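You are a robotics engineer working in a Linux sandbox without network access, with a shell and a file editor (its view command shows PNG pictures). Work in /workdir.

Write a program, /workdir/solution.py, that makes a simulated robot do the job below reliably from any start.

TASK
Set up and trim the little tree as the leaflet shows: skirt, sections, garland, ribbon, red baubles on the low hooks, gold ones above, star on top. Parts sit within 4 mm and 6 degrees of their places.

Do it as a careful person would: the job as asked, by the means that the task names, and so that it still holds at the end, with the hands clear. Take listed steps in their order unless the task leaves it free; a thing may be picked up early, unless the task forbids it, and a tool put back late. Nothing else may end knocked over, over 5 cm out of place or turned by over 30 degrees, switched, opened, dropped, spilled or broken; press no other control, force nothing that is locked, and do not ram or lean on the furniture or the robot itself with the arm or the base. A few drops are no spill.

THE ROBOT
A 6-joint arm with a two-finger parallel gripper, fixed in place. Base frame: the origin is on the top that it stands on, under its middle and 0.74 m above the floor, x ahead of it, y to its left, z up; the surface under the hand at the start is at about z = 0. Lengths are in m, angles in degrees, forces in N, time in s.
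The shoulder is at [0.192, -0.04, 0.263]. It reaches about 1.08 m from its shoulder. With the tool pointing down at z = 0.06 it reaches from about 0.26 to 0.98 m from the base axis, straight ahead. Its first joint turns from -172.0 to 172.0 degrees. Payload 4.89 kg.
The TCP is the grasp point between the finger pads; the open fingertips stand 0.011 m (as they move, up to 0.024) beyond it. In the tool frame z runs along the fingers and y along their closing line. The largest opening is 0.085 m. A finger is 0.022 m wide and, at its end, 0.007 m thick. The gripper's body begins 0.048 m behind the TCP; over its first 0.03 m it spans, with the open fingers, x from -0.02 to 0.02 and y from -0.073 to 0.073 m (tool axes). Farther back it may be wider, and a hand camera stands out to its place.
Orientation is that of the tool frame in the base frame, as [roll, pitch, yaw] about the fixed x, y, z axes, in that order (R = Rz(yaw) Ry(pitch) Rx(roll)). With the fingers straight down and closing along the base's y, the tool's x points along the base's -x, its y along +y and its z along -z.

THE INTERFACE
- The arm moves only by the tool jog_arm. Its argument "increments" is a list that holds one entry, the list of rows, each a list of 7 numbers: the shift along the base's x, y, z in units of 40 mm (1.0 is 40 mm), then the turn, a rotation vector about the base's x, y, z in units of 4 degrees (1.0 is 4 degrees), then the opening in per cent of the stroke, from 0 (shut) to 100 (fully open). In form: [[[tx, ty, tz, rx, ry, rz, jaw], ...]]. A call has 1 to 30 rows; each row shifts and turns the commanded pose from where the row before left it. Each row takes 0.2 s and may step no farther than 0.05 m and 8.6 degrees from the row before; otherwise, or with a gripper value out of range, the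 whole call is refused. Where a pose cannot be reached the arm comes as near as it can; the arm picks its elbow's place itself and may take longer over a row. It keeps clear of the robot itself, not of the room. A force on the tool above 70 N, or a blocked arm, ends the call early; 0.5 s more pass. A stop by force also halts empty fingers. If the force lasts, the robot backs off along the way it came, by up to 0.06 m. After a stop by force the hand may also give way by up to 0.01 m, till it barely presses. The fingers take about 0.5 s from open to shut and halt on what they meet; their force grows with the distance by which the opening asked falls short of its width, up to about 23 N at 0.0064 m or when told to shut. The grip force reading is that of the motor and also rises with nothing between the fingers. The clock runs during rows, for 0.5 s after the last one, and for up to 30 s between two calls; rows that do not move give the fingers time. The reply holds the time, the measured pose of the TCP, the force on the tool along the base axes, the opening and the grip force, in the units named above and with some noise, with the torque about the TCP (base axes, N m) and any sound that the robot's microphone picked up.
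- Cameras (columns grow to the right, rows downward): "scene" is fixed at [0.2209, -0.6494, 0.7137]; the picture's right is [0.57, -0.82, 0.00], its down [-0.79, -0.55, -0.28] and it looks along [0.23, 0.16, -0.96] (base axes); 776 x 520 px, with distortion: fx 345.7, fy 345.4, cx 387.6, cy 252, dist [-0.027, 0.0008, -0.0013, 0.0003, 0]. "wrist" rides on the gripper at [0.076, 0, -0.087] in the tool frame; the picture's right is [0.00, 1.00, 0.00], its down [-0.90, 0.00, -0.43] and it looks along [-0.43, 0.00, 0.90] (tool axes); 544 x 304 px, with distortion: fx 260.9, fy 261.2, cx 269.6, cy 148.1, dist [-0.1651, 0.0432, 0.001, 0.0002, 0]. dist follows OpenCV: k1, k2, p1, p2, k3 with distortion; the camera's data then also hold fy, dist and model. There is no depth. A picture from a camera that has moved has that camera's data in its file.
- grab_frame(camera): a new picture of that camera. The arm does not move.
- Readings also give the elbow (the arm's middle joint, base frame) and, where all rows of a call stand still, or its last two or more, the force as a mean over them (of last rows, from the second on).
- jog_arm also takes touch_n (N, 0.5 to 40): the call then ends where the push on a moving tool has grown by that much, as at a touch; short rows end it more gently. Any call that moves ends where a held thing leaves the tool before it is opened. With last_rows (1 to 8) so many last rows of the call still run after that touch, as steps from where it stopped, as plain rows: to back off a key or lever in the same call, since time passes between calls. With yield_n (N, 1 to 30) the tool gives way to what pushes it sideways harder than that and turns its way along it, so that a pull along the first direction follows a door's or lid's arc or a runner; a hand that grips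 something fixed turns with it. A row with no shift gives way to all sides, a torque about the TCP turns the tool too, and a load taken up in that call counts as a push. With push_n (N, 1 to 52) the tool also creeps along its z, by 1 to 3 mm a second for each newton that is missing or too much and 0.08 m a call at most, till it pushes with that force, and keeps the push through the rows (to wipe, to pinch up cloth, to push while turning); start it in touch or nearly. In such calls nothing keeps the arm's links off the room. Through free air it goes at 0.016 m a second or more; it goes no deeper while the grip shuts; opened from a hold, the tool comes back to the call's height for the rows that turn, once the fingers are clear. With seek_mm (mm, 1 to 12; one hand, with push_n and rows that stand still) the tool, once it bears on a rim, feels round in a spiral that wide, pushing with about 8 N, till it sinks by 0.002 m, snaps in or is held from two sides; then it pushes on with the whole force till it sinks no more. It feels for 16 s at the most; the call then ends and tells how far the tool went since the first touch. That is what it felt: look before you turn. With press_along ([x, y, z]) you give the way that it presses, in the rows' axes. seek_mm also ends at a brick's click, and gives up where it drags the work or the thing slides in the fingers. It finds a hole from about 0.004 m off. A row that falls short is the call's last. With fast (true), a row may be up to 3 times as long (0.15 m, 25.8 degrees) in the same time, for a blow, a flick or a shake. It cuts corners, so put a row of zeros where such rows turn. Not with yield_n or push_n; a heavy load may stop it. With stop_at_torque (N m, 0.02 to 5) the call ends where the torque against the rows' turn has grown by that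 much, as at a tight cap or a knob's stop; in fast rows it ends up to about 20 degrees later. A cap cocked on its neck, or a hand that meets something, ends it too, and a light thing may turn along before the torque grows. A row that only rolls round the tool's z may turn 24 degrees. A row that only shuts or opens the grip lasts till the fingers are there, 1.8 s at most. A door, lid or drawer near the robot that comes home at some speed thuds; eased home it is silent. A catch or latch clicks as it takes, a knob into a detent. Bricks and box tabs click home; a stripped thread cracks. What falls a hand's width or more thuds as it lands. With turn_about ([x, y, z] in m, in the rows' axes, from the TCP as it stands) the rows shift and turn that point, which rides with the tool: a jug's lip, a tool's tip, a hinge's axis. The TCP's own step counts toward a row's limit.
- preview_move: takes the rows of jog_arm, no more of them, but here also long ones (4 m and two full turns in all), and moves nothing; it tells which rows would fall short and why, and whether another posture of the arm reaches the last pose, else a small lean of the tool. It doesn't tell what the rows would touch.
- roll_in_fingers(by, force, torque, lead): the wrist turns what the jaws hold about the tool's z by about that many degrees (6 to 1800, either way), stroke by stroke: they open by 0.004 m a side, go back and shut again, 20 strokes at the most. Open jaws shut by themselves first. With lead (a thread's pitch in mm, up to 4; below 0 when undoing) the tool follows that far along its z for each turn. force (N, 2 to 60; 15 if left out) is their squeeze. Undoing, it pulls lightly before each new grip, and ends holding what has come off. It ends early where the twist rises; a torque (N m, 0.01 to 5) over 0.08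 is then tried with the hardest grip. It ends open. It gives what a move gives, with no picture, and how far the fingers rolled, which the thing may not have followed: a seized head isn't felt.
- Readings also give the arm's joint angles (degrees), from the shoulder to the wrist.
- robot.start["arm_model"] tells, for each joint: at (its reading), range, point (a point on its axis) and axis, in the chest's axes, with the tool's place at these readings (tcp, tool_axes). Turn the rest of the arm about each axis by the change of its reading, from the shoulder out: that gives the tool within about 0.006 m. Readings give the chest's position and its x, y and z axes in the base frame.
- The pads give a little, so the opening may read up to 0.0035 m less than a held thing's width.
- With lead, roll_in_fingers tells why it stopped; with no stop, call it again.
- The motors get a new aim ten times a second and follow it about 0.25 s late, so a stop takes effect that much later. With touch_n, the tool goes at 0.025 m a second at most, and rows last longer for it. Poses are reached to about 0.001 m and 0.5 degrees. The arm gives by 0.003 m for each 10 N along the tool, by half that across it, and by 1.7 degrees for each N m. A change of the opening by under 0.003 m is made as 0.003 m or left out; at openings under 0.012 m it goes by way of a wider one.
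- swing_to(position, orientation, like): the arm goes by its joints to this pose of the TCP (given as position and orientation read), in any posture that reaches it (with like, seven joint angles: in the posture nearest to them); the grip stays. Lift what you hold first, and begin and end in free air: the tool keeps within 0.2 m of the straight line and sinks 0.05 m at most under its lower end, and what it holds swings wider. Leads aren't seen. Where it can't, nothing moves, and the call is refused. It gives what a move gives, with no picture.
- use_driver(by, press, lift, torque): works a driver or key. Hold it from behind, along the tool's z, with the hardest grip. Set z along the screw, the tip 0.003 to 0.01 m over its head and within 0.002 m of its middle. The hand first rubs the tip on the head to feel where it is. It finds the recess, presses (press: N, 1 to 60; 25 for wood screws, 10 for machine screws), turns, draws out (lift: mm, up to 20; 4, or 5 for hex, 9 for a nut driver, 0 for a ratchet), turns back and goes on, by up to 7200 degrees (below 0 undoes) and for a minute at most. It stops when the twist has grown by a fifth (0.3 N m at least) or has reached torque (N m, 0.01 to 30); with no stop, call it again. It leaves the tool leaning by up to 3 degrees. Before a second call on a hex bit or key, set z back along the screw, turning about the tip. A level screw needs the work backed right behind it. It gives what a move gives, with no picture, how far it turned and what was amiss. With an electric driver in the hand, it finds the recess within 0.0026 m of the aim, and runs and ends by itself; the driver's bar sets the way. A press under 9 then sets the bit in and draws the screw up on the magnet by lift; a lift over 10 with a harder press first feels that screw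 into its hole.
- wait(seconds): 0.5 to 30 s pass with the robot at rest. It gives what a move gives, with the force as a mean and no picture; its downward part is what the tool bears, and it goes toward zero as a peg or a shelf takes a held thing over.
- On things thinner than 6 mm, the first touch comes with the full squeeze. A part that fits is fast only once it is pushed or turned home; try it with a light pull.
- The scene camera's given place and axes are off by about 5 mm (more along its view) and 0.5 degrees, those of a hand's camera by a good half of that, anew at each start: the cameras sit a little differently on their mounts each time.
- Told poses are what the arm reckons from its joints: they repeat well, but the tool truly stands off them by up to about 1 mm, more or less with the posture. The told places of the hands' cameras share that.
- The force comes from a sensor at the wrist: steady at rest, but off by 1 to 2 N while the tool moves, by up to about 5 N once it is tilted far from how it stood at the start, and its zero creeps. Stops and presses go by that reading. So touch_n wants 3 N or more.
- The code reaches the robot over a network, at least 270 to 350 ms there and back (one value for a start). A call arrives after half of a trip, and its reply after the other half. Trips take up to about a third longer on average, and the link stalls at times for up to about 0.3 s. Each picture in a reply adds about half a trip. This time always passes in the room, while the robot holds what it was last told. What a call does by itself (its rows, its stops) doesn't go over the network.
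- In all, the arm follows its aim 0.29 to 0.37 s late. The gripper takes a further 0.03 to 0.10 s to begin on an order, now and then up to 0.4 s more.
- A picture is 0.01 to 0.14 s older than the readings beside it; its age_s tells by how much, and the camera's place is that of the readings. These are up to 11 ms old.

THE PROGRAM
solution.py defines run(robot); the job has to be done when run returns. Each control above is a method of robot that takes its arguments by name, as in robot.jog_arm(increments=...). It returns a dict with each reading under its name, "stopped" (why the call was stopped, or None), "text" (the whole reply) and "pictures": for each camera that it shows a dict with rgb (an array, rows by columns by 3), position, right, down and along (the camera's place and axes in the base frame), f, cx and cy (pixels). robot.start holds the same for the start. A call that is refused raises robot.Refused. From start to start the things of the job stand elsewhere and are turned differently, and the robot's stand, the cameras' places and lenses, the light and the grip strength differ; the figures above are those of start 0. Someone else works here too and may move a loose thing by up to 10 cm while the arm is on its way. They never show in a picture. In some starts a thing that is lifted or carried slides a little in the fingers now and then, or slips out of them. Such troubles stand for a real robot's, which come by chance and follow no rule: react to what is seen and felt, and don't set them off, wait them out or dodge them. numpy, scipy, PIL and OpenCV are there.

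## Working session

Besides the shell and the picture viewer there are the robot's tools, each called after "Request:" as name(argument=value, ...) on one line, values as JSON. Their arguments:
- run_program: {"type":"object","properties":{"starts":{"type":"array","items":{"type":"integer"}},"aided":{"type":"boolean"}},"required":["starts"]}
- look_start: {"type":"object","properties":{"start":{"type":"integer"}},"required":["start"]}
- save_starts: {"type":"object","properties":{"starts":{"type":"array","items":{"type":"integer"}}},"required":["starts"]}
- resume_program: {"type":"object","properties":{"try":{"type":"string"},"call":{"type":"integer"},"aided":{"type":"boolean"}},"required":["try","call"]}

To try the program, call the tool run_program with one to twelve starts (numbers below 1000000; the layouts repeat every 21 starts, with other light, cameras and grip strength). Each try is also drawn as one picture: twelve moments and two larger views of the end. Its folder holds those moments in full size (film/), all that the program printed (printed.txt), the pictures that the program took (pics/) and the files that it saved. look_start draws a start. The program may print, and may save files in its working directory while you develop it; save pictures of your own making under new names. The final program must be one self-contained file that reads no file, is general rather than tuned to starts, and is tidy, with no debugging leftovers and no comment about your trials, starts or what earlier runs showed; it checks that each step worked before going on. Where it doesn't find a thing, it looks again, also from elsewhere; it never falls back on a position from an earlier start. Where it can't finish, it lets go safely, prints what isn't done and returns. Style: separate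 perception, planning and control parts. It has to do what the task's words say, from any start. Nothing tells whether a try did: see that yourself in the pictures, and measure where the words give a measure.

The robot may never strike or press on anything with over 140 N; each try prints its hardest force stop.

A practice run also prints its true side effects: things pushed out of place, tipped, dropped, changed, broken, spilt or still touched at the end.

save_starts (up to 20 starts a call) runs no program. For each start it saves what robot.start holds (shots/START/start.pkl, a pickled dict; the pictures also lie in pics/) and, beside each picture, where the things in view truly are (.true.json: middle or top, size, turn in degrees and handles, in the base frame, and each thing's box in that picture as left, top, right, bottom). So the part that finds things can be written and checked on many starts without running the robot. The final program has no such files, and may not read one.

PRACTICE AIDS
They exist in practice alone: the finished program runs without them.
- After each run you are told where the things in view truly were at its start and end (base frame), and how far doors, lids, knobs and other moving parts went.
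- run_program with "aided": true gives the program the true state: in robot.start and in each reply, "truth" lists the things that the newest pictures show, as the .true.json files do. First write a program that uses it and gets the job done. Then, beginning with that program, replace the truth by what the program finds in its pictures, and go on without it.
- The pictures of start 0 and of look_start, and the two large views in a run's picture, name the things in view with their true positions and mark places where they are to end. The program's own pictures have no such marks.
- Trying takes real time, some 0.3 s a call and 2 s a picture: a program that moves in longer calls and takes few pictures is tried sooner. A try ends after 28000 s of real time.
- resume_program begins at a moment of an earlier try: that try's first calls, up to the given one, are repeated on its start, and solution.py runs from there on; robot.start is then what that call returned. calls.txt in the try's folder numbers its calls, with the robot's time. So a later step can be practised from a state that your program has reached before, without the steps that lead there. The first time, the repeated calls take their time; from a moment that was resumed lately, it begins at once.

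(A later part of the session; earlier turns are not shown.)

```bash
cd /workdir && ls -la . src dev && wc -l src/* && cat src/00_head.py src/10_geom.py
```

```text
.:
total 124
drwxr-xr-x 10 agent agent  4096 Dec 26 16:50 .
drwxr-xr-x 22 root  root   4096 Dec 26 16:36 ..
drwxr-xr-x  2 agent agent  4096 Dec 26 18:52 __pycache__
drwxr-xr-x  2 agent agent  4096 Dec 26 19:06 dev
drwxr-xr-x  2 agent agent  4096 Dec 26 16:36 pics
drwxr-xr-x 46 agent agent  4096 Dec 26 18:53 runs
drwxr-xr-x 22 agent agent  4096 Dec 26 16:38 shots
-rw-r--r--  1 agent agent 85221 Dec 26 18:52 solution.py
drwxr-xr-x  2 agent agent  4096 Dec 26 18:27 src
drwxr-xr-x  3 agent agent  4096 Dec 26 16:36 start0
drwxr-xr-x  2 agent agent  4096 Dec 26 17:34 view

dev:
total 1244
drwxr-xr-x  2 agent agent   4096 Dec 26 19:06 .
drwxr-xr-x 10 agent agent   4096 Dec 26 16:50 ..
-rw-r--r--  1 agent agent  79603 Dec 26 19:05 _all.py
-rw-r--r--  1 agent agent   8948 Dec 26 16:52 a1.py
-rw-r--r--  1 agent agent   8669 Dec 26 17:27 a2.py
-rw-r--r--  1 agent agent   3409 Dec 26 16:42 base.py
-rw-r--r--  1 agent agent    630 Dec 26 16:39 e1.py
-rw-r--r--  1 agent agent   1153 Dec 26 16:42 e2.py
-rw-r--r--  1 agent agent    829 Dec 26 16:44 e3.py
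-rw-r--r--  1 agent agent   1601 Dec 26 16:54 e4.py
-rw-r--r--  1 agent agent    315 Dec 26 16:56 e5.py
-rw-r--r--  1 agent agent    440 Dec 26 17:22 e6.py
-rw-r--r--  1 agent agent    912 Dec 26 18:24 e7.py
-rw-r--r--  1 agent agent   1000 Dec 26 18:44 e8.py
-rw-r--r--  1 agent agent  89458 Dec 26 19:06 gauge.pkl
-rw-r--r--  1 agent agent   1028 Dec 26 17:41 geo.py
-rw-r--r--  1 agent agent   1188 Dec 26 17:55 lib.py
-rwxr-xr-x  1 agent agent     92 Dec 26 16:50 mk.sh
-rw-r--r--  1 agent agent    859 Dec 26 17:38 mounts.pkl
-rw-r--r--  1 agent agent   3394 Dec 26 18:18 pl.py
-rw-r--r--  1 agent agent   2191 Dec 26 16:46 rect.py
-rw-r--r--  1 agent agent 932669 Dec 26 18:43 self.pkl
-rw-r--r--  1 agent agent   1374 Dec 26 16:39 sheet.py
-rwxr-xr-x  1 agent agent    173 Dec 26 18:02 sum.sh
-rw-r--r--  1 agent agent    847 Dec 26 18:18 t.py
-rw-r--r--  1 agent agent    572 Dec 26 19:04 t1.py
-rw-r--r--  1 agent agent    842 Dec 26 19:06 t2.py
-rw-r--r--  1 agent agent    707 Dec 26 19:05 t_gauge.py
-rw-r--r--  1 agent agent   1914 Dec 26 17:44 t_meas.py
-rw-r--r--  1 agent agent   1605 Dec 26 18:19 t_plan.py
-rw-r--r--  1 agent agent   1486 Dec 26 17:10 t_plan2.py
-rw-r--r--  1 agent agent   2341 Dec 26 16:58 t_prev.py
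-rw-r--r--  1 agent agent   2494 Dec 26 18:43 t_self.py
-rw-r--r--  1 agent agent   2050 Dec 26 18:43 t_self2.py
-rw-r--r--  1 agent agent   2316 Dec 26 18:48 t_self3.py
-rw-r--r--  1 agent agent    804 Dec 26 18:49 t_self4.py
-rw-r--r--  1 agent agent    813 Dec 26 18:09 tr.py
-rw-r--r--  1 agent agent   4864 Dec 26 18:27 x.py
-rw-r--r--  1 agent agent    754 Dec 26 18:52 y.py

src:
total 116
drwxr-xr-x  2 agent agent  4096 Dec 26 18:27 .
drwxr-xr-x 10 agent agent  4096 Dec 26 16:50 ..
-rw-r--r--  1 agent agent   580 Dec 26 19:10 00_head.py
-rw-r--r--  1 agent agent  9778 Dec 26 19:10 10_geom.py
-rw-r--r--  1 agent agent 11583 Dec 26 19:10 20_view.py
-rw-r--r--  1 agent agent  3714 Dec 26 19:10 22_outlines.py
-rw-r--r--  1 agent agent  9741 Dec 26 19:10 24_find.py
-rw-r--r--  1 agent agent  2032 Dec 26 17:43 26_leaflet.py
-rw-r--r--  1 agent agent  7045 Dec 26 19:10 28_scene.py
-rw-r--r--  1 agent agent 14463 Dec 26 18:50 30_plan.py
-rw-r--r--  1 agent agent 10470 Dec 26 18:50 35_grips.py
-rw-r--r--  1 agent agent  3816 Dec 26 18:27 40_arm.py
-rw-r--r--  1 agent agent  9900 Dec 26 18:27 50_worker.py
-rw-r--r--  1 agent agent  6230 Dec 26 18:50 55_job.py
   16 src/00_head.py
  249 src/10_geom.py
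  228 src/20_view.py
   79 src/22_outlines.py
  188 src/24_find.py
   37 src/26_leaflet.py
  136 src/28_scene.py
  285 src/30_plan.py
  212 src/35_grips.py
   96 src/40_arm.py
  206 src/50_worker.py
  147 src/55_job.py
 1879 total
"""Sets up and trims the little tree in the leaflet's order.

The file has four parts: the geometry of the robot and the kit, perception (wrist camera),
planning (reach and clearance) and control (the arm and the steps of the job).
Lengths are in metres and angles in degrees, in the base frame unless stated otherwise.
"""
from copy import copy
from dataclasses import dataclass, field, replace
from functools import cache, reduce
from itertools import islice, product

import cv2
import numpy as np
from scipy import ndimage
from scipy.spatial.transform import Rotation, Slerp


# ======================================================================================
# Geometry
# ======================================================================================

UP = np.array([0.0, 0.0, 1.0])


def heading(angle):
    """Level unit vector(s) at this angle from the x axis."""
    a = np.radians(angle)
    return np.stack([np.cos(a), np.sin(a), np.zeros_like(a)], -1)


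def bearing(v):
    return float(np.degrees(np.arctan2(v[1], v[0])))


def wrap(angle, period=360.0):
    return (angle + period / 2) % period - period / 2


def unit(v):
    return v / np.linalg.norm(v, axis=-1, keepdims=True)


def spin(angle):
    """Rotation about the vertical."""
    return np.column_stack([heading(angle), heading(angle + 90), UP])


def turn(vector):
    """Rotation given as a vector in degrees."""
    return Rotation.from_rotvec(vector, degrees=True).as_matrix()


@dataclass(frozen=True)
class Frame:
    """A rigid placement. A part's frame has its origin at its foot and z along its axis."""
    p: np.ndarray
    R: np.ndarray = field(default_factory=lambda: np.eye(3))

    def __call__(self, points):
        return np.asarray(points, float) @ self.R.T + self.p

    def __matmul__(self, other):
        return Frame(self(other.p), self.R @ other.R)

    def inverse(self):
        return Frame(-self.R.T @ self.p, self.R.T)

    def shifted(self, by):
        return Frame(self.p + by, self.R)

    def raised(self, by):
        return self.shifted(by * UP)

    def backed(self, by):
        return self.shifted(-by * self.R[:, 2])

    @property
    def yaw(self):
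        return bearing(self.R[:, 0])

    @property
    def tilt(self):
        return float(np.degrees(np.arccos(np.clip(self.R[2, 2], -1, 1))))

    @property
    def on_table(self):
        return self.tilt < 0.1 and abs(self.p[2]) < 2e-4


def upright(p, yaw=0.0):
    return Frame(np.array(p, float), spin(yaw))


def turned(R):
    return Frame(np.zeros(3), R)


def stacked(frames):
    return np.array([f.p for f in frames]), np.array([f.R for f in frames])


def all_round(count):
    """Directions spread evenly over the sphere."""
    k = np.arange(count)
    z = 1 - (2 * k + 1) / count
    return np.sqrt(1 - z * z)[:, None] * heading(137.5 * k) + z[:, None] * UP


def hand_turns(yaw, lean, roll):
    return Rotation.from_euler("ZYX", np.stack([yaw, lean, roll + 180.0], -1), degrees=True).as_matrix()


def hand_pose(p, yaw, lean=0.0, roll=0.0):
    """The hand with its camera towards yaw. It leans to the camera's side if lean > 0; roll is about its x."""
    return Frame(np.array(p, float), hand_turns(yaw, lean, roll))


def hand_angles(pose):
    """Yaw, lean and roll as hand_pose takes them."""
    lean = float(np.degrees(np.arcsin(np.clip(-pose.R[2, 0], -1, 1))))
    rest = hand_pose(pose.p, pose.yaw, lean).R.T @ pose.R
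    return pose.yaw, lean, float(np.degrees(np.arctan2(rest[2, 1], rest[1, 1])))


# --- The robot ---

SHOULDER = np.array([0.06, 0.0, 0.263])          # on the first joint's axis
UPPER_ARM, FOREARM, WRIST_OFFSET, WRIST_LINK, TOOL_LENGTH = 0.425, 0.392, 0.134, 0.1, 0.242
JOINT_LOW = np.array([-150.0, -90.0, 14.0, -60.0, 22.0, -171.0])
JOINT_HIGH = np.array([60.0, 105.0, 158.0, 265.0, 158.0, 171.0])
MAST = np.array([-0.0875, -0.1667])
STROKE = 0.085
CAMERA_AT = np.array([0.076, 0.0, -0.087])       # in the tool frame
CAMERA_LOOKS = np.array([-0.43, 0.0, 0.903])
CAMERA_SLANT = 25.5
WORK_LOW, WORK_HIGH = np.array([-0.1, -1.15]), np.array([0.7, 0.25])     # the part of the table top that is searched


def fingertip(gap):
    """How far the fingertips stand beyond the TCP at this opening."""
    return float(np.sqrt(0.057 ** 2 - (gap / 2 - 0.0052) ** 2) - 0.0327)


def finger_blocks(gap):
    """The corners, in the tool frame, of blocks that cover what the wrist camera sees of the fingers."""
    g, tip = gap / 2, fingertip(gap)
    pad = [(x, g + y, tip - z) for x in (-0.011, 0.011) for y, z in ((0, 0), (0.007, 0), (0, 0.038), (0.014, 0.038), (0.013, 0.012))]
    knuckle = [(x, g + y, tip - z) for x in (-0.019, 0.019) for y, z in ((0.001, 0.038), (0.013, 0.036), (0.001, 0.052), (0.013, 0.052))]
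    knuckle += [(x, y, -0.062) for x in (-0.019, 0.019) for y in (0.007, 0.02)]
    lever = [(x, y, z) for x in (-0.014, 0.014) for y, z in ((g + 0.007, tip - 0.037), (g + 0.029, tip - 0.041), (0.07, -0.066 - 0.25 * g), (g + 0.007, -0.07))]
    return [np.array(block) * [1, side, 1] for block in (pad, knuckle, lever) for side in (-1, 1)]


# --- The kit ---

@dataclass(frozen=True)
class Kind:
    """outline: strokes (r0, z0, r1, z1, half thickness) revolved about the part's axis."""
    outline: tuple
    seat: float = 0.0          # height of its foot on the finished tree
    sleeve: float = 0.0        # how far it slides on to the part below
    middle: float = 0.0        # height of its middle
    period: float = 0.0        # the turn about its axis after which it looks the same; 0 if round
    hook: float = 0.0          # radius of the hooks' notches

    @property
    def radius(self):
        return max(max(r0, r1) + thick for r0, _, r1, _, thick in self.outline)


KINDS = {
    "stand": Kind(((0.048, 0.004, 0.015, 0.018, 0.004), (0, 0.02, 0, 0.06, 0.0095), (0, 0.06, 0, 0.088, 0.0063))),
    "skirt": Kind(((0.082, 0.002, 0.018, 0.024, 0.003), (0.014, 0.026, 0.014, 0.041, 0.003)), 0.001, 0.07, 0.012),
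    "large": Kind(((0.012, 0.045, 0.104, 0.008, 0.007), (0, 0.005, 0, 0.064, 0.0097),
                   (0, 0.06, 0, 0.092, 0.0063)), 0.0705, 0.025, 0.02, 90.0, 0.120),
    "garland": Kind(((0.064, 0.005, 0.064, 0.005, 0.005),), 0.104, 0.0, 0.005),
    "middle": Kind(((0.012, 0.039, 0.079, 0.008, 0.007), (0, 0.005, 0, 0.058, 0.0097),
                    (0, 0.06, 0, 0.086, 0.0063)), 0.1447, 0.025, 0.02, 90.0, 0.095),
    "ribbon": Kind(((0.050, 0.001, 0.044, 0.017, 0.0015),), 0.174, 0.0, 0.009),
    "small": Kind(((0.008, 0.05, 0.052, 0.008, 0.007), (0, 0.005, 0, 0.099, 0.005)), 0.2125, 0.025, 0.02, 360 / 13),
    "red": Kind(((0, 0.014, 0, 0.014, 0.014),), middle=0.014, period=180.0),
    "gold": Kind(((0, 0.014, 0, 0.014, 0.014),), middle=0.014, period=180.0),
    "star": Kind(((0, 0.009, 0, 0.02, 0.009), (0, 0.03, 0, 0.06, 0.006)), 0.294, 0.022, 0.048, 180.0),
}
SECTIONS, RINGS, BAUBLES = ("large", "middle", "small"), ("garland", "ribbon"), ("red", "gold")
TIER = {"red": "large", "gold": "middle"}
BED = {"garland": "large", "ribbon": "middle"}
HOOK_NOTCH_Z, HOOK_TIP_OUT, HOOK_TIP_Z = 0.0042, 0.014, 0.0145
BALL_RADIUS, LOOP_Z, LOOP_RADIUS = 0.014, 0.044, 0.011
RIBBON_SLOPE = 22.0
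STAR_CENTRE, STAR_RADIUS = 0.048, 0.030
STAR_LYING = Frame(np.array([0.0, 0.0, 0.009]), turn([94, 0, 0]))
TRAY_HALF = np.array([0.12, 0.048, 0.005])
POCKETS = [np.array([x, y, 0.006]) for y in (-0.023, 0.023) for x in (-0.092, -0.046, 0.0, 0.046)]      # red, then gold
TRAY_STAR = np.array([0.096, 0.0, 0.010])
LEAFLET_WIDTH, LEAFLET_HEIGHT, LEAFLET_LEAN = 0.42, 0.31, 30.0


@dataclass(eq=False)
class Part:
    name: str
    kind: str
    frame: Frame = None        # None while it is not known where it is
    seat: Frame = None         # its place in the tray's frame, while it is there
    hook: int = None           # the hook that it hangs on
    fitted: bool = False

    @property
    def shape(self):
        return KINDS[self.kind]

    @property
    def middle(self):
        return self.frame(self.shape.middle * UP)


def free_pockets(baubles):
    return [pocket for pocket in POCKETS if not any(np.allclose(part.seat.p, pocket) for part in baubles)]


@cache
def part_extras(kind):
    """Spheres round those features of a part that are not round about its axis."""
    shape = KINDS[kind]
    if shape.hook:
        wire = ((shape.hook - 0.008, 0.008), (shape.hook, HOOK_NOTCH_Z), (shape.hook + 0.011, 0.011))
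        return [(*(r * heading(a) + z * UP), 0.003) for a in (0, 90, 180, 270) for r, z in wire]
    if kind in BAUBLES:
        return [(LOOP_RADIUS * np.cos(a), 0, LOOP_Z + LOOP_RADIUS * np.sin(a), 0.002) for a in np.arange(8) * np.pi / 4]
    if kind == "star":
        return [(r * np.sin(a), 0, STAR_CENTRE + r * np.cos(a), thick)
                for a in np.arange(5) * 2 * np.pi / 5 for r, thick in ((0.028, 0.002), (0.017, 0.005))]
    return []


@cache
def part_spheres(kind):
    """Spheres in a part's own frame that cover it."""
    spheres = []
    for (r0, z0, r1, z1, thick), t in product(KINDS[kind].outline, (0.0, 0.5, 1.0)):
        r, z = r0 + t * (r1 - r0), z0 + t * (z1 - z0)
        spheres += [(*(r * heading(a) + z * UP), thick) for a in np.linspace(0, 360, 1 + int(r * 200), False)]
    return np.array(spheres + part_extras(kind))


class Relief:
    """The height of whatever is uppermost on the table."""
    CELL = 0.003

    def __init__(self, parts, tray):
        axes = [np.arange(low, high, self.CELL) for low, high in zip(WORK_LOW, WORK_HIGH)]
        points = np.stack(np.meshgrid(*axes, 0.0, indexing="ij"), -1)[:, :, 0]
        self.top = np.zeros(points.shape[:2])
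        if tray is not None:
            self.top[np.all(np.abs(tray.inverse()(points)) < TRAY_HALF, -1)] = 2 * TRAY_HALF[2]
        for part in parts:
            r = np.linalg.norm((points - part.frame.p)[..., :2], axis=-1)
            for r0, z0, r1, z1, thick in part.shape.outline:
                t = np.clip((r - r0) / (r1 - r0), 0, 1) if r1 != r0 else 1.0
                height = (part.frame.p[2] + z0 + t * (z1 - z0) + thick) * (np.abs(r - r0 - t * (r1 - r0)) < thick + 0.002)
                self.top = np.maximum(self.top, height)

    def __call__(self, points):
        cells = np.clip(np.round((points[..., :2] - WORK_LOW) / self.CELL).astype(int), 0, np.subtract(self.top.shape, 1))
        return self.top[cells[..., 0], cells[..., 1]]
```

```bash
cd /workdir && cat src/20_view.py src/22_outlines.py
```

```text
# ======================================================================================
# Perception
# ======================================================================================

DARK, RED, GOLD = range(3)        # the colour cues of a picture


@dataclass
class Camera:
    """What is known of the wrist camera beyond its data: how it sits on its mount, and its colour cast."""
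    mount: Frame = Frame(np.zeros(3))
    white: np.ndarray = None


@dataclass(frozen=True)
class Outline:
    """Points of a thing, in its own frame, at which pictures show an edge or a wire."""
    points: np.ndarray
    tangents: np.ndarray
    inward: np.ndarray     # towards the coloured side; zero where that is on the tangent's left
    blunt: np.ndarray      # sine of half the angle between the faces that meet there
    radius: np.ndarray     # of the rounded body about the point
    cue: np.ndarray
    wire: np.ndarray       # true where the body is seen as one thin line

    def __add__(self, other):
        return Outline(*map(np.concatenate, zip(vars(self).values(), vars(other).values())))

    def __getitem__(self, which):
        return Outline(*(column[which] for column in vars(self).values()))

    def moved(self, frame):
        return replace(self, points=frame(self.points), tangents=self.tangents @ frame.R.T, inward=self.inward @ frame.R.T)


def edge(points, tangents, cue, radius=0.0, inward=np.zeros(3), blunt=0.0, wire=False):
    points, tangents, inward = np.broadcast_arrays(np.asarray(points, float), unit(np.asarray(tangents, float)), inward)
    inward = unit(inward - np.sum(inward * tangents, 1, keepdims=True) * tangents) if inward.any() else inward
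    return Outline(points, tangents, inward, *(np.full(len(points), v) for v in (blunt, radius, cue, wire)))


def line(a, b, count, cue, **options):
    return edge(np.linspace(a, b, 2 * count + 1)[1::2], np.subtract(b, a), cue, **options)


def circle(r, z, count, cue, inward=(0.0, 0.0), **options):
    """A level circle; inward is given as radius and height."""
    around = np.linspace(0, 360, count, endpoint=False)
    return edge(r * heading(around) + z * UP, heading(around + 90), cue,
                inward=inward[0] * heading(around) + inward[1] * UP, **options)


def both_sides(outline):
    return outline + replace(outline, tangents=-outline.tangents)


def ball(centre, radius, count, cue):
    return edge([centre], all_round(count), cue, radius)


def around(outline, count):
    """An outline repeated evenly about the vertical."""
    return reduce(Outline.__add__, [outline.moved(turned(spin(360 * k / count))) for k in range(count)])


class View:
    """One picture of the wrist camera."""
    CONTRAST = 0.1         # of a cue across an edge that counts as seen

    def __init__(self, picture, hand, gap, camera):
        self.data, self.hand, self.gap, self.camera = picture, hand, gap, camera
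        self.told = Frame(np.array(picture["position"], float),
                          np.column_stack([picture[axis] for axis in ("right", "down", "along")]))
        self.rgb = cv2.GaussianBlur(picture["rgb"].astype(np.float32), (0, 0), 0.6)
        if camera.white is None:
            camera.white = self.table_colour()
        r, g, b = np.moveaxis(self.rgb / camera.white.astype(np.float32), 2, 0)
        gold = 1.4 * (np.minimum(1.5 * g - 0.5 * r, 2.2 * r - 1.2 * g) - b - 3) / (g + b + 45)
        self.cues = np.stack([-0.5 * np.log(r + 60), (r - g) / (r + g + 30), np.maximum(gold, -0.05)])
        self.cues[:, self.finger_mask(gap)] = np.nan

    @property
    def eye(self):
        return self.told @ self.camera.mount

    def table_colour(self):
        """The hue of the pale, unclipped pixels, most of which show the table."""
        pixels = self.rgb.reshape(-1, 3)
        pale = pixels[(pixels.min(1) > 0.6 * pixels.max(1)) & (pixels.max(1) < 248) & (pixels.min(1) > 90)]
        return np.median(pale / pale.mean(1, keepdims=True), 0) if len(pale) > 500 else np.ones(3)

    def finger_mask(self, gap):
        mask = np.zeros(self.rgb.shape[:2], np.uint8)
        for corners in finger_blocks(gap):
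            points = (self.eye.inverse() @ self.hand)(corners)
            cv2.fillConvexPoly(mask, cv2.convexHull(np.round(self.pixels(points)).astype(np.int32)), 1)
        return cv2.dilate(mask, np.ones((3, 3), np.uint8)) > 0

    def without(self, parts):
        """The same view with the balls of these baubles blanked out."""
        mask = np.zeros(self.rgb.shape[:2], np.uint8)
        for part in parts:
            points = self.eye.inverse()(part.middle + (BALL_RADIUS + 0.002) * all_round(60))
            if points[:, 2].min() > 0.02:
                cv2.fillConvexPoly(mask, cv2.convexHull(np.round(self.pixels(points)).astype(np.int32)), 1)
        view = copy(self)
        view.cues = np.where(mask, np.nan, self.cues)
        return view

    def pixels(self, points):
        """Where points, given in the camera's frame, appear."""
        data = self.data
        k1, k2, p1, p2, k3 = data.get("dist", np.zeros(5))
        depth = np.maximum(points[..., 2], 1e-3)
        x, y = points[..., 0] / depth, points[..., 1] / depth
        r2 = np.minimum(x * x + y * y, 3.0)
        scale = 1 + r2 * (k1 + r2 * (k2 + r2 * k3))
        u = x * scale + 2 * p1 * x * y + p2 * (r2 + 2 * x * x)
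        v = y * scale + 2 * p2 * x * y + p1 * (r2 + 2 * y * y)
        return np.stack([data["f"] * u + data["cx"], data.get("fy", data["f"]) * v + data["cy"]], -1)

    def rays(self, pixels):
        """The directions, in the base frame, in which these pixels look."""
        points = np.column_stack([np.zeros((len(pixels), 2)), np.ones(len(pixels))])
        for _ in range(20):
            points[:, :2] += (pixels - self.pixels(points)) / self.data["f"]
        return unit(points) @ self.eye.R.T

    def sample(self, cue, pixels):
        """Cue values at these pixels; NaN outside the picture and on the fingers."""
        where = [np.broadcast_to(cue, pixels.shape[:-1]), pixels[..., 1], pixels[..., 0]]
        return ndimage.map_coordinates(self.cues, where, order=1, cval=np.nan)

    def contour(self, outline, p, R):
        """For placements in the camera's frame: the contour's points, their pixels, and the outward pixels per metre."""
        back = np.swapaxes(R, -1, -2)
        points = outline.points @ back + p[..., None, :]
        out = np.cross(outline.tangents @ back, points)
        out /= np.linalg.norm(out, axis=-1, keepdims=True) + 1e-12
        facing = np.sum(out * (outline.inward @ back), -1)
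        out[facing > 0] *= -1
        points = points + out * np.where(outline.wire, 0, outline.radius)[:, None]
        pixels = self.pixels(points)
        outward = (self.pixels(points + 1e-4 * out) - pixels) / 1e-4 + 1e-9
        pixels[np.abs(facing) < outline.blunt] = -1e4
        return points, pixels, outward

    def contrast(self, outline, pixels, outward, span, shifts=np.zeros(1)):
        """How well the picture shows each point, compared across span pixels, at these shifts outwards."""
        normals = unit(outward)[..., None, :]
        centres = pixels[..., None, :] + shifts[:, None] * normals
        half_width = (np.linalg.norm(outward, axis=-1) * outline.radius * outline.wire)[..., None]
        across = (half_width + np.asarray(span)[..., None])[..., None] * normals
        inner, outer = (self.sample(outline.cue[:, None], centres + side * across) for side in (-1, 1))
        if not outline.wire.any():
            return inner - outer
        ridge = self.sample(outline.cue[:, None], centres) - np.maximum(inner, outer)
        return np.where(outline.wire[:, None], ridge / np.clip(half_width / 2.5, 0.3, 1), inner - outer)

    def scores(self, outline, p, R, slack):
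        """For many placements that may be off by slack: the summed likeness of the points in view, and their number."""
        eye = self.eye
        _, pixels, outward = self.contour(outline, (p - eye.p) @ eye.R, eye.R.T @ R)
        contrast = self.contrast(outline, pixels, outward, 1.5 + slack * np.linalg.norm(outward, axis=-1))[..., 0]
        return np.nansum(np.clip(contrast / (2 * self.CONTRAST), -0.5, 1), -1), np.isfinite(contrast).sum(-1)

    def edges(self, outline, frame, reach):
        """Seeks each point's edge across the contour of a thing placed in the camera's frame, within reach pixels."""
        points, pixels, outward = self.contour(outline, frame.p, frame.R)
        shifts = np.arange(-1.5 * reach - 1, 1.5 * reach + 1.1, 0.5)
        contrast = self.contrast(outline, pixels, outward, 1.5, shifts)
        in_view = np.isfinite(contrast[:, np.abs(shifts) <= 1.5]).all(1)
        before, peak, after = contrast[:, :-2], contrast[:, 1:-1], contrast[:, 2:]
        merit = np.where((peak > before) & (peak >= after), peak, 0) * np.exp(-0.5 * (shifts[1:-1] / reach) ** 2)
        best = np.arange(len(points)), merit.argmax(1)
        found = in_view & (merit[best] > 0)
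        before, peak, after = before[best][found], peak[best][found], after[best][found]
        shift = shifts[1:-1][best[1]][found] + 0.25 * (after - before) / (2 * peak - before - after)
        normals = unit(outward[found])
        return Edges(frame.inverse()(points[found]), pixels[found] + shift[:, None] * normals, normals,
                     np.tanh(np.maximum(peak / self.CONTRAST - 0.3, 0) / 1.5),
                     (np.eye(3)[outline.cue] * ~outline.wire[:, None])[found], int(in_view.sum()))


@dataclass(frozen=True)
class Edges:
    points: np.ndarray     # in the thing's frame
    pixels: np.ndarray     # where their edges were found
    normals: np.ndarray
    weights: np.ndarray
    bleeds: np.ndarray     # marks the cue whose bleeding across edges shifts them
    sought: int


def adjust(sightings, placements, doubt, reach, start=0.0):
    """Fits outlines to pictures.

    sightings are pairs of view and outline; placements(x) gives the frame of each in its camera.
    doubt tells how far each unknown may be from zero. Returns the unknowns, and for each sighting
    how many points were found in their places and how many were in view.
    """
    n, bleeding = len(doubt), 0.5
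    x = np.append(start / doubt, np.zeros(3))

    def misses(x):
        return np.concatenate([np.sum((view.pixels(frame(e.points)) - e.pixels) * e.normals, 1) + e.bleeds @ x[n:] * bleeding
                               for (view, _), frame, e in zip(sightings, placements(x[:n] * doubt), edges)])

    for reach in np.append(np.geomspace(max(reach, 1.5), 1.5, 4), 1.5):
        edges = [view.edges(outline, frame, reach) for (view, outline), frame in zip(sightings, placements(x[:n] * doubt))]
        miss, strength = misses(x), np.concatenate([e.weights for e in edges])
        slope = np.column_stack([(misses(x + 0.01 * axis) - miss) / 0.01 for axis in np.eye(len(x))])
        step = np.zeros(len(x))
        for scale in np.geomspace(reach, reach / 3, 5):
            weight = 2 * strength / (1 + ((miss + slope @ step) / scale) ** 2) ** 2
            normal = slope.T @ (weight[:, None] * slope) + np.eye(len(x))
            step = -np.linalg.solve(normal, slope.T @ (weight * miss) + x)
        x = x + step
    hits = np.split(strength * (np.abs(miss + slope @ step) < 1.2), np.cumsum([len(e.weights) for e in edges])[:-1])
    counts = np.array([(hit.sum(), e.sought) for hit, e in zip(hits, edges)])
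    return x[:n] * doubt, counts


def nudge(x):
    """A small displacement: three shifts and three turns."""
    return Frame(np.array(x[:3], float), turn(x[3:]))


def hook_outline(shape):
    notch = np.array([shape.hook, 0, HOOK_NOTCH_Z])
    ends = notch + [-0.012, 0, 0.0042], np.array([shape.hook + HOOK_TIP_OUT, 0, HOOK_TIP_Z])
    return line(ends[0], notch, 5, GOLD, radius=0.0013, wire=True) + line(notch, ends[1], 7, GOLD, radius=0.0013, wire=True)


def loop_outline():
    loop = circle(LOOP_RADIUS, 0.0, 32, GOLD, radius=0.0008, wire=True).moved(Frame(LOOP_Z * UP, turn([90, 0, 0])))
    return loop[loop.points[:, 2] > 0.035]


def star_outline():
    """Five points with a ridge on either face, on a sleeve."""
    tip, corner, bulge = np.array([STAR_RADIUS, 0, 0]), 0.0143 * heading(36.0), 0.006 * UP
    point = line(tip, corner, 4, GOLD, inward=-tip, blunt=0.45) + line(tip, bulge, 4, GOLD, inward=-tip, blunt=0.85)
    point += point.moved(turned(turn([180, 0, 0])))
    upright_star = Frame(STAR_CENTRE * UP, turn([0, -90, 0]) @ turn([90, 0, 0]))
    sleeve = both_sides(line(0.002 * UP, 0.021 * UP, 5, GOLD, radius=0.009)) + circle(0.009, 0.0, 16, GOLD, (-1, 1), blunt=0.707)
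    return around(point, 5).moved(upright_star) + sleeve


def tray_sides():
    """The tray's four sides, each with its upper and lower edge."""
    corners = TRAY_HALF * np.array([(1, 1, 1), (-1, 1, 1), (-1, -1, 1), (1, -1, 1), (1, 1, 1)])
    sides = [line(a + level * UP, b + level * UP, int(np.linalg.norm(b - a) / 0.014), GOLD,
                  inward=-unit((a + b) * [1, 1, 0]) - np.sign(level) * UP, blunt=0.707)
             for a, b in zip(corners, corners[1:]) for level in (-TRAY_HALF[2], TRAY_HALF[2])]
    return reduce(Outline.__add__, sides)


@cache
def outline_of(kind):
    """The outline by which a thing is measured."""
    if kind == "stand":
        return circle(0.0518, 0.005, 60, DARK, (-1, 0))
    if kind == "skirt":
        return (circle(0.064, 0.0115, 60, DARK, (-1, -0.3), blunt=0.2) + circle(0.0852, 0.003, 40, RED, (-1, 0.4), blunt=0.2)
                + circle(0.0115, 0.044, 20, DARK, (-1, 0)))
    if kind == "garland":
        return both_sides(circle(0.064, 0.005, 47, RED, radius=0.0043))
    if kind == "ribbon":
        return (circle(0.0507, 0.0003, 50, GOLD, (-0.37, 0.93), radius=0.0009)
                + circle(0.0441, 0.0174, 50, GOLD, (0.37, -0.93), radius=0.0009))
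    if kind == "small":
        tip = np.array([0.0537, 0, 0.0095])
        return around(edge([tip], heading(np.array([55.0, 90, 125])), DARK, 0.0061)
                      + both_sides(line(tip, tip - [0.002, 0, 0], 2, DARK, radius=0.0044)), 13)
    if kind in SECTIONS:
        return around(hook_outline(KINDS[kind]), 4)
    if kind in BAUBLES:
        return ball_outline(kind) + loop_outline()
    return star_outline()


def ball_outline(kind, count=40):
    return ball(BALL_RADIUS * UP, BALL_RADIUS, count, RED if kind == "red" else GOLD)


def tray_outline(baubles):
    """The tray with these baubles in their pockets and the other pockets empty."""
    empty = circle(0.0096, 0.0096 - POCKETS[0][2], 16, DARK, (-1, 0))
    return reduce(Outline.__add__, [empty.moved(Frame(pocket)) for pocket in free_pockets(baubles)]
                  + [bulk_of(part.kind).moved(part.seat) for part in baubles], tray_sides())


@cache
def bulk_of(kind):
    """A rougher outline by which a thing is sought."""
    if kind in SECTIONS:
        return circle({"large": 0.098, "middle": 0.074, "small": 0.047}[kind], 0.012, 37, DARK, (-1, 0))
    if kind == "garland":
        return circle(0.064, 0.005, 31, RED, radius=0.005, wire=True)
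    if kind == "ribbon":
        return circle(0.048, 0.009, 31, GOLD, radius=0.006, wire=True)
    if kind in BAUBLES:
        return ball_outline(kind, 16)
    return (tray_sides() if kind == "tray" else outline_of(kind))[::2]
```

```bash
cd /workdir && cat src/24_find.py src/26_leaflet.py src/28_scene.py
```

```text
@dataclass(frozen=True)
class Fix:
    """Where a thing was measured, and how well."""
    frame: Frame
    hits: float            # points of its outline found in their places
    sought: float          # points in view

    @property
    def share(self):
        return self.hits / max(self.sought, 1)


def best_of(fixes):
    return max(fixes, key=lambda fix: fix.hits / (fix.sought + 20), default=None)


def doubts(x, y, z, about_x, about_y, about_z):
    """How far a placement may be off: shifts in millimetres and turns in degrees."""
    return np.maximum([x / 1000, y / 1000, z / 1000, about_x, about_y, about_z], 1e-6)


def likeness(views, outline, p, R, slack):
    """For many placements, how like the outline the pictures are there (1 at most)."""
    total, seen = np.zeros(len(p)), np.zeros(len(p))
    for view in views:
        pixels = view.pixels(view.eye.inverse()(p))
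        near = np.flatnonzero(np.all(np.abs(pixels / view.rgb.shape[1::-1] - 0.5) < 0.75, 1))
        for chunk in np.array_split(near, 1 + len(near) // 2000):
            score, count = view.scores(outline, p[chunk], R[chunk], slack)
            total[chunk] += score
            seen[chunk] += count
    return total / (seen + 0.25 * len(outline.points))


def measure(views, outline, guess, doubt, pivot=None, draws=400):
    """Fits an outline near a guess that may be off by doubt, along and about the axes of the pivot."""
    pivot = pivot or guess
    local = pivot.inverse() @ guess
    trials = np.random.default_rng(0).normal(size=(draws, 6))
    turns = turn(trials[:, 3:] * doubt[3:])
    merit = likeness(views, outline, pivot(trials[:, :3] * doubt[:3] + turns @ local.p), pivot.R @ turns @ local.R, 0.001)
    merit -= 0.004 * np.sum(trials ** 2, 1)
    fixes = []
    for start in [np.zeros(6), *trials[np.argsort(-merit)[:3]] * doubt]:
        x, counts = adjust([(view, outline) for view in views],
                           lambda x: [view.eye.inverse() @ pivot @ nudge(x) @ local for view in views], doubt, 4, start)
        hits, sought = counts.sum(0)
        fixes.append((hits - 0.5 * np.sum((x / doubt) ** 2), Fix(pivot @ nudge(x) @ local, hits, sought)))
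    return max(fixes, key=lambda item: item[0])[1]


def table_grid(centre, radius, step):
    """Points at the height of the centre."""
    axis = np.arange(-radius, radius + step / 2, step)
    offsets = np.stack(np.meshgrid(axis, axis, 0.0), -1).reshape(-1, 3)
    points = centre + offsets[np.linalg.norm(offsets, axis=1) <= radius]
    return points[np.all((points[:, :2] > WORK_LOW) & (points[:, :2] < WORK_HIGH), 1)]


def placements(points, frames):
    """Each of the frames set at each of the points."""
    p, R = stacked(frames)
    return (points[None] + p[:, None]).reshape(-1, 3), np.repeat(R, len(points), 0)


def peaks(views, outline, p, R, slack, count):
    """Those of many placements, apart from each other, at which the pictures are most like an outline."""
    merit, found = likeness(views, outline, p, R, slack), []
    while len(found) < count and merit.max(initial=0) > 0.15:
        k = merit.argmax()
        found.append(Frame(p[k], R[k]))
        merit[(np.linalg.norm(p - p[k], axis=1) < 4 * slack) & (np.sum(R * R[k], (1, 2)) > 2.5)] = 0
    return found


def best_turn(views, outline, frame, angles, radius):
    """The turn about its own axis, and the shift across it, at which a thing looks most like the pictures."""
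    p, R = placements(table_grid(np.zeros(3), radius, 0.0025), [turned(spin(angle)) for angle in angles])
    return (peaks(views, outline, frame(p), frame.R @ R, 0.001, 1) + [frame])[0]


def find_tray(views, outline, centre, radius):
    fixes, poses = [], [turned(spin(yaw)) for yaw in range(0, 180, 10)]
    for frame in peaks(views, bulk_of("tray"), *placements(table_grid(centre, radius, 0.012), poses), 0.012, 3):
        frame = measure(views, bulk_of("tray"), frame, doubts(4, 4, 0, 0, 0, 5), draws=100).frame
        fixes.append(measure(views, outline, best_turn(views, outline, frame, (0, 180), 0.005), doubts(2, 2, 0, 0, 0, 2), draws=100))
    return best_of(fixes)


def close_in(views, kind, frame, loose):
    """Measures a round part that has been roughly found. If loose, its height and tilt are in doubt too."""
    outline, period = outline_of(kind), KINDS[kind].period
    frame = measure(views, bulk_of(kind), frame, doubts(4, 4, 5 * loose, 5 * loose, 5 * loose, 0), draws=100 + 300 * loose).frame
    if period:
        frame = best_turn(views, outline, frame, np.arange(0, period, 1.5), 0.005)
    return measure(views, outline, frame, doubts(2, 2, 3 * loose, 3 * loose, 3 * loose, 2 * bool(period)), draws=100 + 300 * loose)


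def find_level(views, kind, points):
    """The best match for a round part that stands level on one of these points."""
    poses = [turned(np.eye(3))] + [Frame(2 * KINDS[kind].middle * UP, turn([180, 0, 0]))] * (kind == "ribbon")
    return best_of([close_in(views, kind, frame, False) for frame in peaks(views, bulk_of(kind), *placements(points, poses), 0.006, 4)])


def find_propped(views, kind, points, relief):
    """The best match for a round part that lies on other things, tilted so that its middle is as low as it can be."""
    body, middle = part_spheres(kind), KINDS[kind].middle * UP
    tilts = turn([np.zeros(3)] + [tilt * heading(way) for tilt in (4, 9, 15, 22, 29, 36) for way in range(0, 360, 20)])
    heights = []
    for R in tilts:
        offsets = (body[:, :3] - middle) @ R.T
        heights.append((relief(points[:, None] + offsets) + body[:, 3] - offsets[:, 2]).max(1))
    R = tilts[np.argmin(heights, 0)]
    p = points + np.min(heights, 0)[:, None] * UP - R @ middle
    return best_of([close_in(views, kind, frame, True) for frame in peaks(views, bulk_of(kind), p, R, 0.007, 4)])


def coloured_points(views, cue, points, lowest, relief):
    """Those points above the given ones, from lowest to just over the relief, that show a colour wherever they are in view."""
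    points = (points + np.arange(lowest, 0.26, 0.007)[:, None, None] * UP).reshape(-1, 3)
    points = points[points[:, 2] < relief(points) + lowest + 0.012]
    values = np.array([view.sample(cue, view.pixels(view.eye.inverse()(points))) for view in views])
    return points[np.any(values > 0.08, 0) & (np.sum(values < 0.03, 0) <= np.sum(values > 0.08, 0))]


def find_star(views, points, relief):
    """The best match for the star where it has fallen."""
    outline, centre = outline_of("star"), STAR_CENTRE * UP
    poses = [turned(spin(yaw)) @ STAR_LYING.shifted(-STAR_LYING(centre)) for yaw in range(0, 360, 12)]
    points = coloured_points(views, GOLD, points, STAR_LYING(centre)[2], relief)
    fixes = []
    for frame in peaks(views, bulk_of("star"), *placements(points, poses), 0.003, 8):
        for doubt in (doubts(3, 3, 3, 10, 10, 6), doubts(1, 1, 1.5, 4, 4, 2)):
            fix = measure(views, outline, frame, doubt, Frame(frame(centre)))
            frame = fix.frame
        fixes.append(fix)
    return best_of(fixes)


def find_ball(views, kind, points, relief):
    """The best match for a bauble's ball, whichever way its loop points."""
    outline = ball_outline(kind)
    points = coloured_points(views, outline.cue[0], points, BALL_RADIUS, relief)
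    frames = peaks(views, bulk_of(kind), *placements(points, [Frame(-BALL_RADIUS * UP)]), 0.004, 5)
    return best_of([measure(views, outline, frame, doubts(3, 3, 4, 0, 0, 0), draws=150) for frame in frames])


def find_loop(views, centre):
    """How the bauble whose ball is at this point is turned."""
    axes = all_round(3000)
    axes = axes[centre[2] + 0.04 * axes[:, 2] > -0.003]
    across = unit(np.cross(axes, UP))
    R = np.concatenate([np.stack([across, np.cross(axes, across), axes], -1) @ spin(angle) for angle in range(0, 180, 12)])
    frames = peaks(views, loop_outline(), centre - BALL_RADIUS * R[:, :, 2], R, 0.001, 6)
    return best_of([measure(views, loop_outline(), f, doubts(0.5, 0.5, 0.5, 3, 3, 8), Frame(centre, f.R)) for f in frames])


def support(views, outline, frame):
    """How well the pictures bear out an outline in a given place."""
    _, counts = adjust([(view, outline) for view in views], lambda _: [view.eye.inverse() @ frame for view in views], np.ones(0), 1.5)
    return Fix(frame, *counts.sum(0))


def measure_held(view, kind, held, wider=1.0):
    """Where a part sits in the hand, given where it sat. It can slide and turn only as the pads allow."""
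    part, closing = view.hand @ held, view.hand.R[:, 1]
    across = unit(np.cross(closing, part.R[:, 2]))
    pivot = Frame(view.hand([0, 0, fingertip(view.gap) - 0.005]), np.column_stack([across, closing, np.cross(across, closing)]))
    if kind in BAUBLES:
        pivot, doubt = Frame(part(BALL_RADIUS * UP), pivot.R), doubts(1.4, 0.4, 1.4, 4, 4, 3)
    else:
        doubt = doubts(1.5, 0.7, 1.5, 2, 5, 2) if kind in RINGS else doubts(1.5, 0.5, 1.5, 0.7, 3, 0.7 if kind == "star" else 3)
    fix = measure([view], outline_of(kind), part, doubt * [wider, 1, wider, 1, wider, 1], pivot, int(400 * wider ** 2))
    return replace(fix, frame=view.hand.inverse() @ fix.frame)


def measure_hanging(view, kind, hung):
    """How a bauble hangs on its hook. It can lean to either side of the wire and hardly any other way."""
    return measure([view], outline_of(kind), hung, doubts(3, 1.2, 1, 1, 3, 3), hung.raised(BALL_RADIUS))


def measure_section(views, kind, frame):
    """A section on the tree, where it is free to turn."""
    outline = outline_of(kind)
    guess = best_turn(views, outline, frame, np.arange(-45, 45, 0.75), 0.0)
    return max((measure(views, outline, start, doubts(1.5, 1.5, 0.7, 0, 0, 1.5)) for start in (frame, guess)), key=lambda fix: fix.hits)


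def matched_points(first, second):
    """Points in space of the marks that two pictures both show."""
    sift, rays = cv2.SIFT_create(contrastThreshold=0.02), []
    features = [sift.detectAndCompute(view.data["rgb"][..., 1].copy(), np.isfinite(view.cues[0]).astype(np.uint8))
                for view in (first, second)]
    if min(len(spots) for spots, _ in features) < 2:
        return np.zeros((0, 3))
    pairs = [best for best, other in cv2.BFMatcher().knnMatch(features[0][1], features[1][1], k=2)
             if best.distance < 0.8 * other.distance]
    for view, (spots, _), which in zip((first, second), features, ("queryIdx", "trainIdx")):
        rays.append(view.rays(np.array([spots[getattr(pair, which)].pt for pair in pairs]).reshape(-1, 2)))
    base, normal = second.eye.p - first.eye.p, np.cross(*rays)
    squares = np.sum(normal ** 2, 1) + 1e-12
    along = np.sum(np.cross(base, rays[1]) * normal, 1) / squares
    sound = (np.abs(normal @ base) < 0.002 * np.sqrt(squares)) & (along > 0.1) & (squares > 0.01)
    return (first.eye.p + along[:, None] * rays[0])[sound]


def find_leaflet(views):
    """The middle of the leaflet's lower edge, with x the way that it faces; None if its print is not seen."""
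    points = np.vstack([matched_points(a, b) for a, b in zip(views, views[1:])])
    points = points[(points[:, 2] > 0.012) & (points[:, 2] < LEAFLET_HEIGHT)]
    best = []
    for yaw in np.arange(-180, 180, 1.0):
        feet = points @ heading(yaw) + points[:, 2] * np.tan(np.radians(LEAFLET_LEAN))
        together = np.abs(feet[:, None] - feet) < 0.004
        if len(feet) and together.sum(1).max() > len(best):
            best, facing = np.flatnonzero(together[together.sum(1).argmax()]), yaw
            foot = feet[best].mean()
    if len(best) < 25:
        return None
    ends = np.sort(points[best] @ heading(facing + 90))[[1, -2]]
    if np.ptp(ends) < 0.75 * LEAFLET_WIDTH:
        return None
    return upright(foot * heading(facing) + ends.mean() * heading(facing + 90), facing)


LEAST_SHARE = {"stand": 0.45, "skirt": 0.4, "large": 0.15, "middle": 0.15, "small": 0.16, "garland": 0.35,
               "ribbon": 0.2, "tray": 0.25, "red": 0.25, "gold": 0.25, "star": 0.1,
               "ball": 0.5, "loop": 0.25, "fallen star": 0.3}
EVERYWHERE = np.append(WORK_LOW + WORK_HIGH, 0) / 2, np.linalg.norm(WORK_HIGH - WORK_LOW) / 2      # centre and radius


def convincing(fix, what):
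    return fix is not None and fix.hits > 4 and fix.share > LEAST_SHARE[what]


def calibrate(sightings):
    """Fits the camera's seat on its mount to round parts, each given with views from several sides.

    Moves the parts to where they were measured, and returns the least share of any view of the first one.
    """
    pairs = [(view, k, part) for k, (part, views) in enumerate(sightings) for view in views]

    def frames(x):
        shifts = x[6:].reshape(-1, 2) @ np.eye(2, 3)
        return [part.frame.shifted(shift) for (part, _), shift in zip(sightings, shifts)]

    doubt = np.append(doubts(3, 3, 3, 0.5, 0.5, 0.5), [0.004] * 2 * len(sightings))
    x, counts = adjust([(view, outline_of(part.kind)) for view, _, part in pairs],
                       lambda x: [(view.told @ nudge(x[:6])).inverse() @ frames(x)[k] for view, k, _ in pairs], doubt, 6)
    pairs[0][0].camera.mount = nudge(x[:6])
    for (part, _), frame in zip(sightings, frames(x)):
        part.frame = frame
    return min(hits / max(sought, 1) for hits, sought in counts[:len(sightings[0][1])])


class Scene:
    """Where the things of the job are, as far as the pictures have shown."""

    def __init__(self):
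        self.parts = {kind: Part(kind + " section" * (kind in SECTIONS), kind)
                      for kind in ("skirt", "stand") + SECTIONS + RINGS}
        for k, pocket in enumerate(POCKETS):
            kind = BAUBLES[k // 4]
            self.parts[f"{kind} {k % 4 + 1}"] = Part(f"{kind} bauble {k % 4 + 1}", kind, seat=Frame(pocket))
        self.parts["star"] = Part("star", "star", seat=Frame(TRAY_STAR))
        self.tray = self.leaflet = None
        self.places = []       # where parts have stood, and so there is table top

    def of_kind(self, *kinds):
        return [part for part in self.parts.values() if part.kind in kinds]

    def others(self, part):
        return [other for other in self.parts.values() if other is not part and other.frame is not None]

    @property
    def in_pockets(self):
        return [part for part in self.of_kind(*BAUBLES) if part.seat is not None]

    def accept(self, part, fix, what=None):
        """Takes a fix for the place of a part if it is convincing, and tells whether it was."""
        if convincing(fix, what or part.kind):
            part.frame = fix.frame
            return True
        return False

    def spot_level(self, part, views, centre, radius):
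        """Seeks a round part that stands on the table. Tells whether it was found."""
        points = table_grid(centre * [1, 1, 0], radius, 0.006)
        for other in self.others(part):
            if other.frame.p[2] < 0.05 and not other.fitted:
                points = points[np.linalg.norm((points - other.frame.p)[:, :2], axis=1) > 0.8 * other.shape.radius]
        return self.accept(part, find_level(views, part.kind, points))

    def spot_fallen(self, part, views, centre, radius):
        """Seeks a part that may lie in any way, also on other things. Tells whether it was found."""
        points = table_grid(centre * [1, 1, 0], radius, 0.004 if part.kind in BAUBLES + ("star",) else 0.006)
        relief = Relief(self.others(part), self.tray)
        views = [view.without(other for other in self.others(part) if other.kind in BAUBLES) for view in views]
        if part.kind in BAUBLES:
            return self.accept(part, find_ball(views, part.kind, points, relief), "ball")
        if part.kind == "star":
            return self.accept(part, find_star(views, points, relief), "fallen star")
        level = find_level(views, part.kind, points)
        propped = find_propped(views, part.kind, points, relief) if radius < 0.3 else None
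        if level:
            level, propped = replace(level, hits=1.2 * level.hits), best_of(filter(None, [propped, close_in(views, part.kind, level.frame, True)]))
        return self.accept(part, best_of(filter(None, [level, propped])))

    def spot_loop(self, part, views):
        """Finds which way the loop of a fallen bauble points. Tells whether it was seen."""
        return self.accept(part, find_loop(views, part.middle), "loop")

    def spot_tray(self, views, centre, radius):
        """Seeks the tray, which tells where the parts in it are. Tells whether it was found."""
        outline = tray_outline(self.in_pockets)
        fix = self.tray and measure(views, outline, self.tray, doubts(3, 3, 0, 0, 0, 2))
        if not convincing(fix, "tray"):
            fix = find_tray(views, outline, centre * [1, 1, 0], radius)
        if convincing(fix, "tray"):
            self.tray = fix.frame
            for part in self.parts.values():
                if part.seat is not None:
                    part.frame = self.tray @ part.seat
        return convincing(fix, "tray")

    def spot_tree(self, view):
        """Seeks the tree by its widest part, and takes note if it has been moved. Tells whether it was found."""
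        tree = [part for part in self.parts.values() if part.fitted]
        widest = max(tree, key=lambda part: part.shape.radius)
        fix = find_level([view], widest.kind, table_grid(widest.frame.p, 0.13, 0.006))
        if not convincing(fix, widest.kind):
            return False
        shift = (fix.frame.p - self.parts["stand"].frame.p) * [1, 1, 0]
        if np.linalg.norm(shift) > 0.003:
            for part in tree:
                part.frame = part.frame.shifted(shift)
        return True

    def refine(self, part, views):
        """Measures a resting part where it is taken to be. Tells whether it is there."""
        pivot, turning = Frame(part.middle, part.frame.R), 2 * bool(part.shape.period)
        if part.kind in BAUBLES:
            doubt = doubts(1, 1, 0.7, 3, 3, 4)
        elif part.seat is not None:
            doubt = doubts(0.7, 0.7, 0, 0, 0, 2)
        elif part.frame.on_table:
            doubt = doubts(2, 2, 0, 0, 0, turning)
        else:
            doubt = doubts(1.5, 1.5, 1.5, 2, 2, turning)
        return self.accept(part, measure(views, outline_of(part.kind), part.frame, doubt, pivot))

    def confirm(self, part, *views):
        """Measures a part that should be in its place on the tree. Tells whether it is there."""
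        if part.kind in BAUBLES:
            return self.accept(part, measure_hanging(*views, part.kind, part.frame))
        if part.shape.hook:
            return self.accept(part, measure_section(views, part.kind, part.frame))
        doubt = doubts(4, 4, 1, 2, 2, 0) if part.kind in RINGS else doubts(1.5, 1.5, 1, 0, 0, 3 * bool(part.shape.period))
        return self.accept(part, measure(views, outline_of(part.kind), part.frame, doubt))
```

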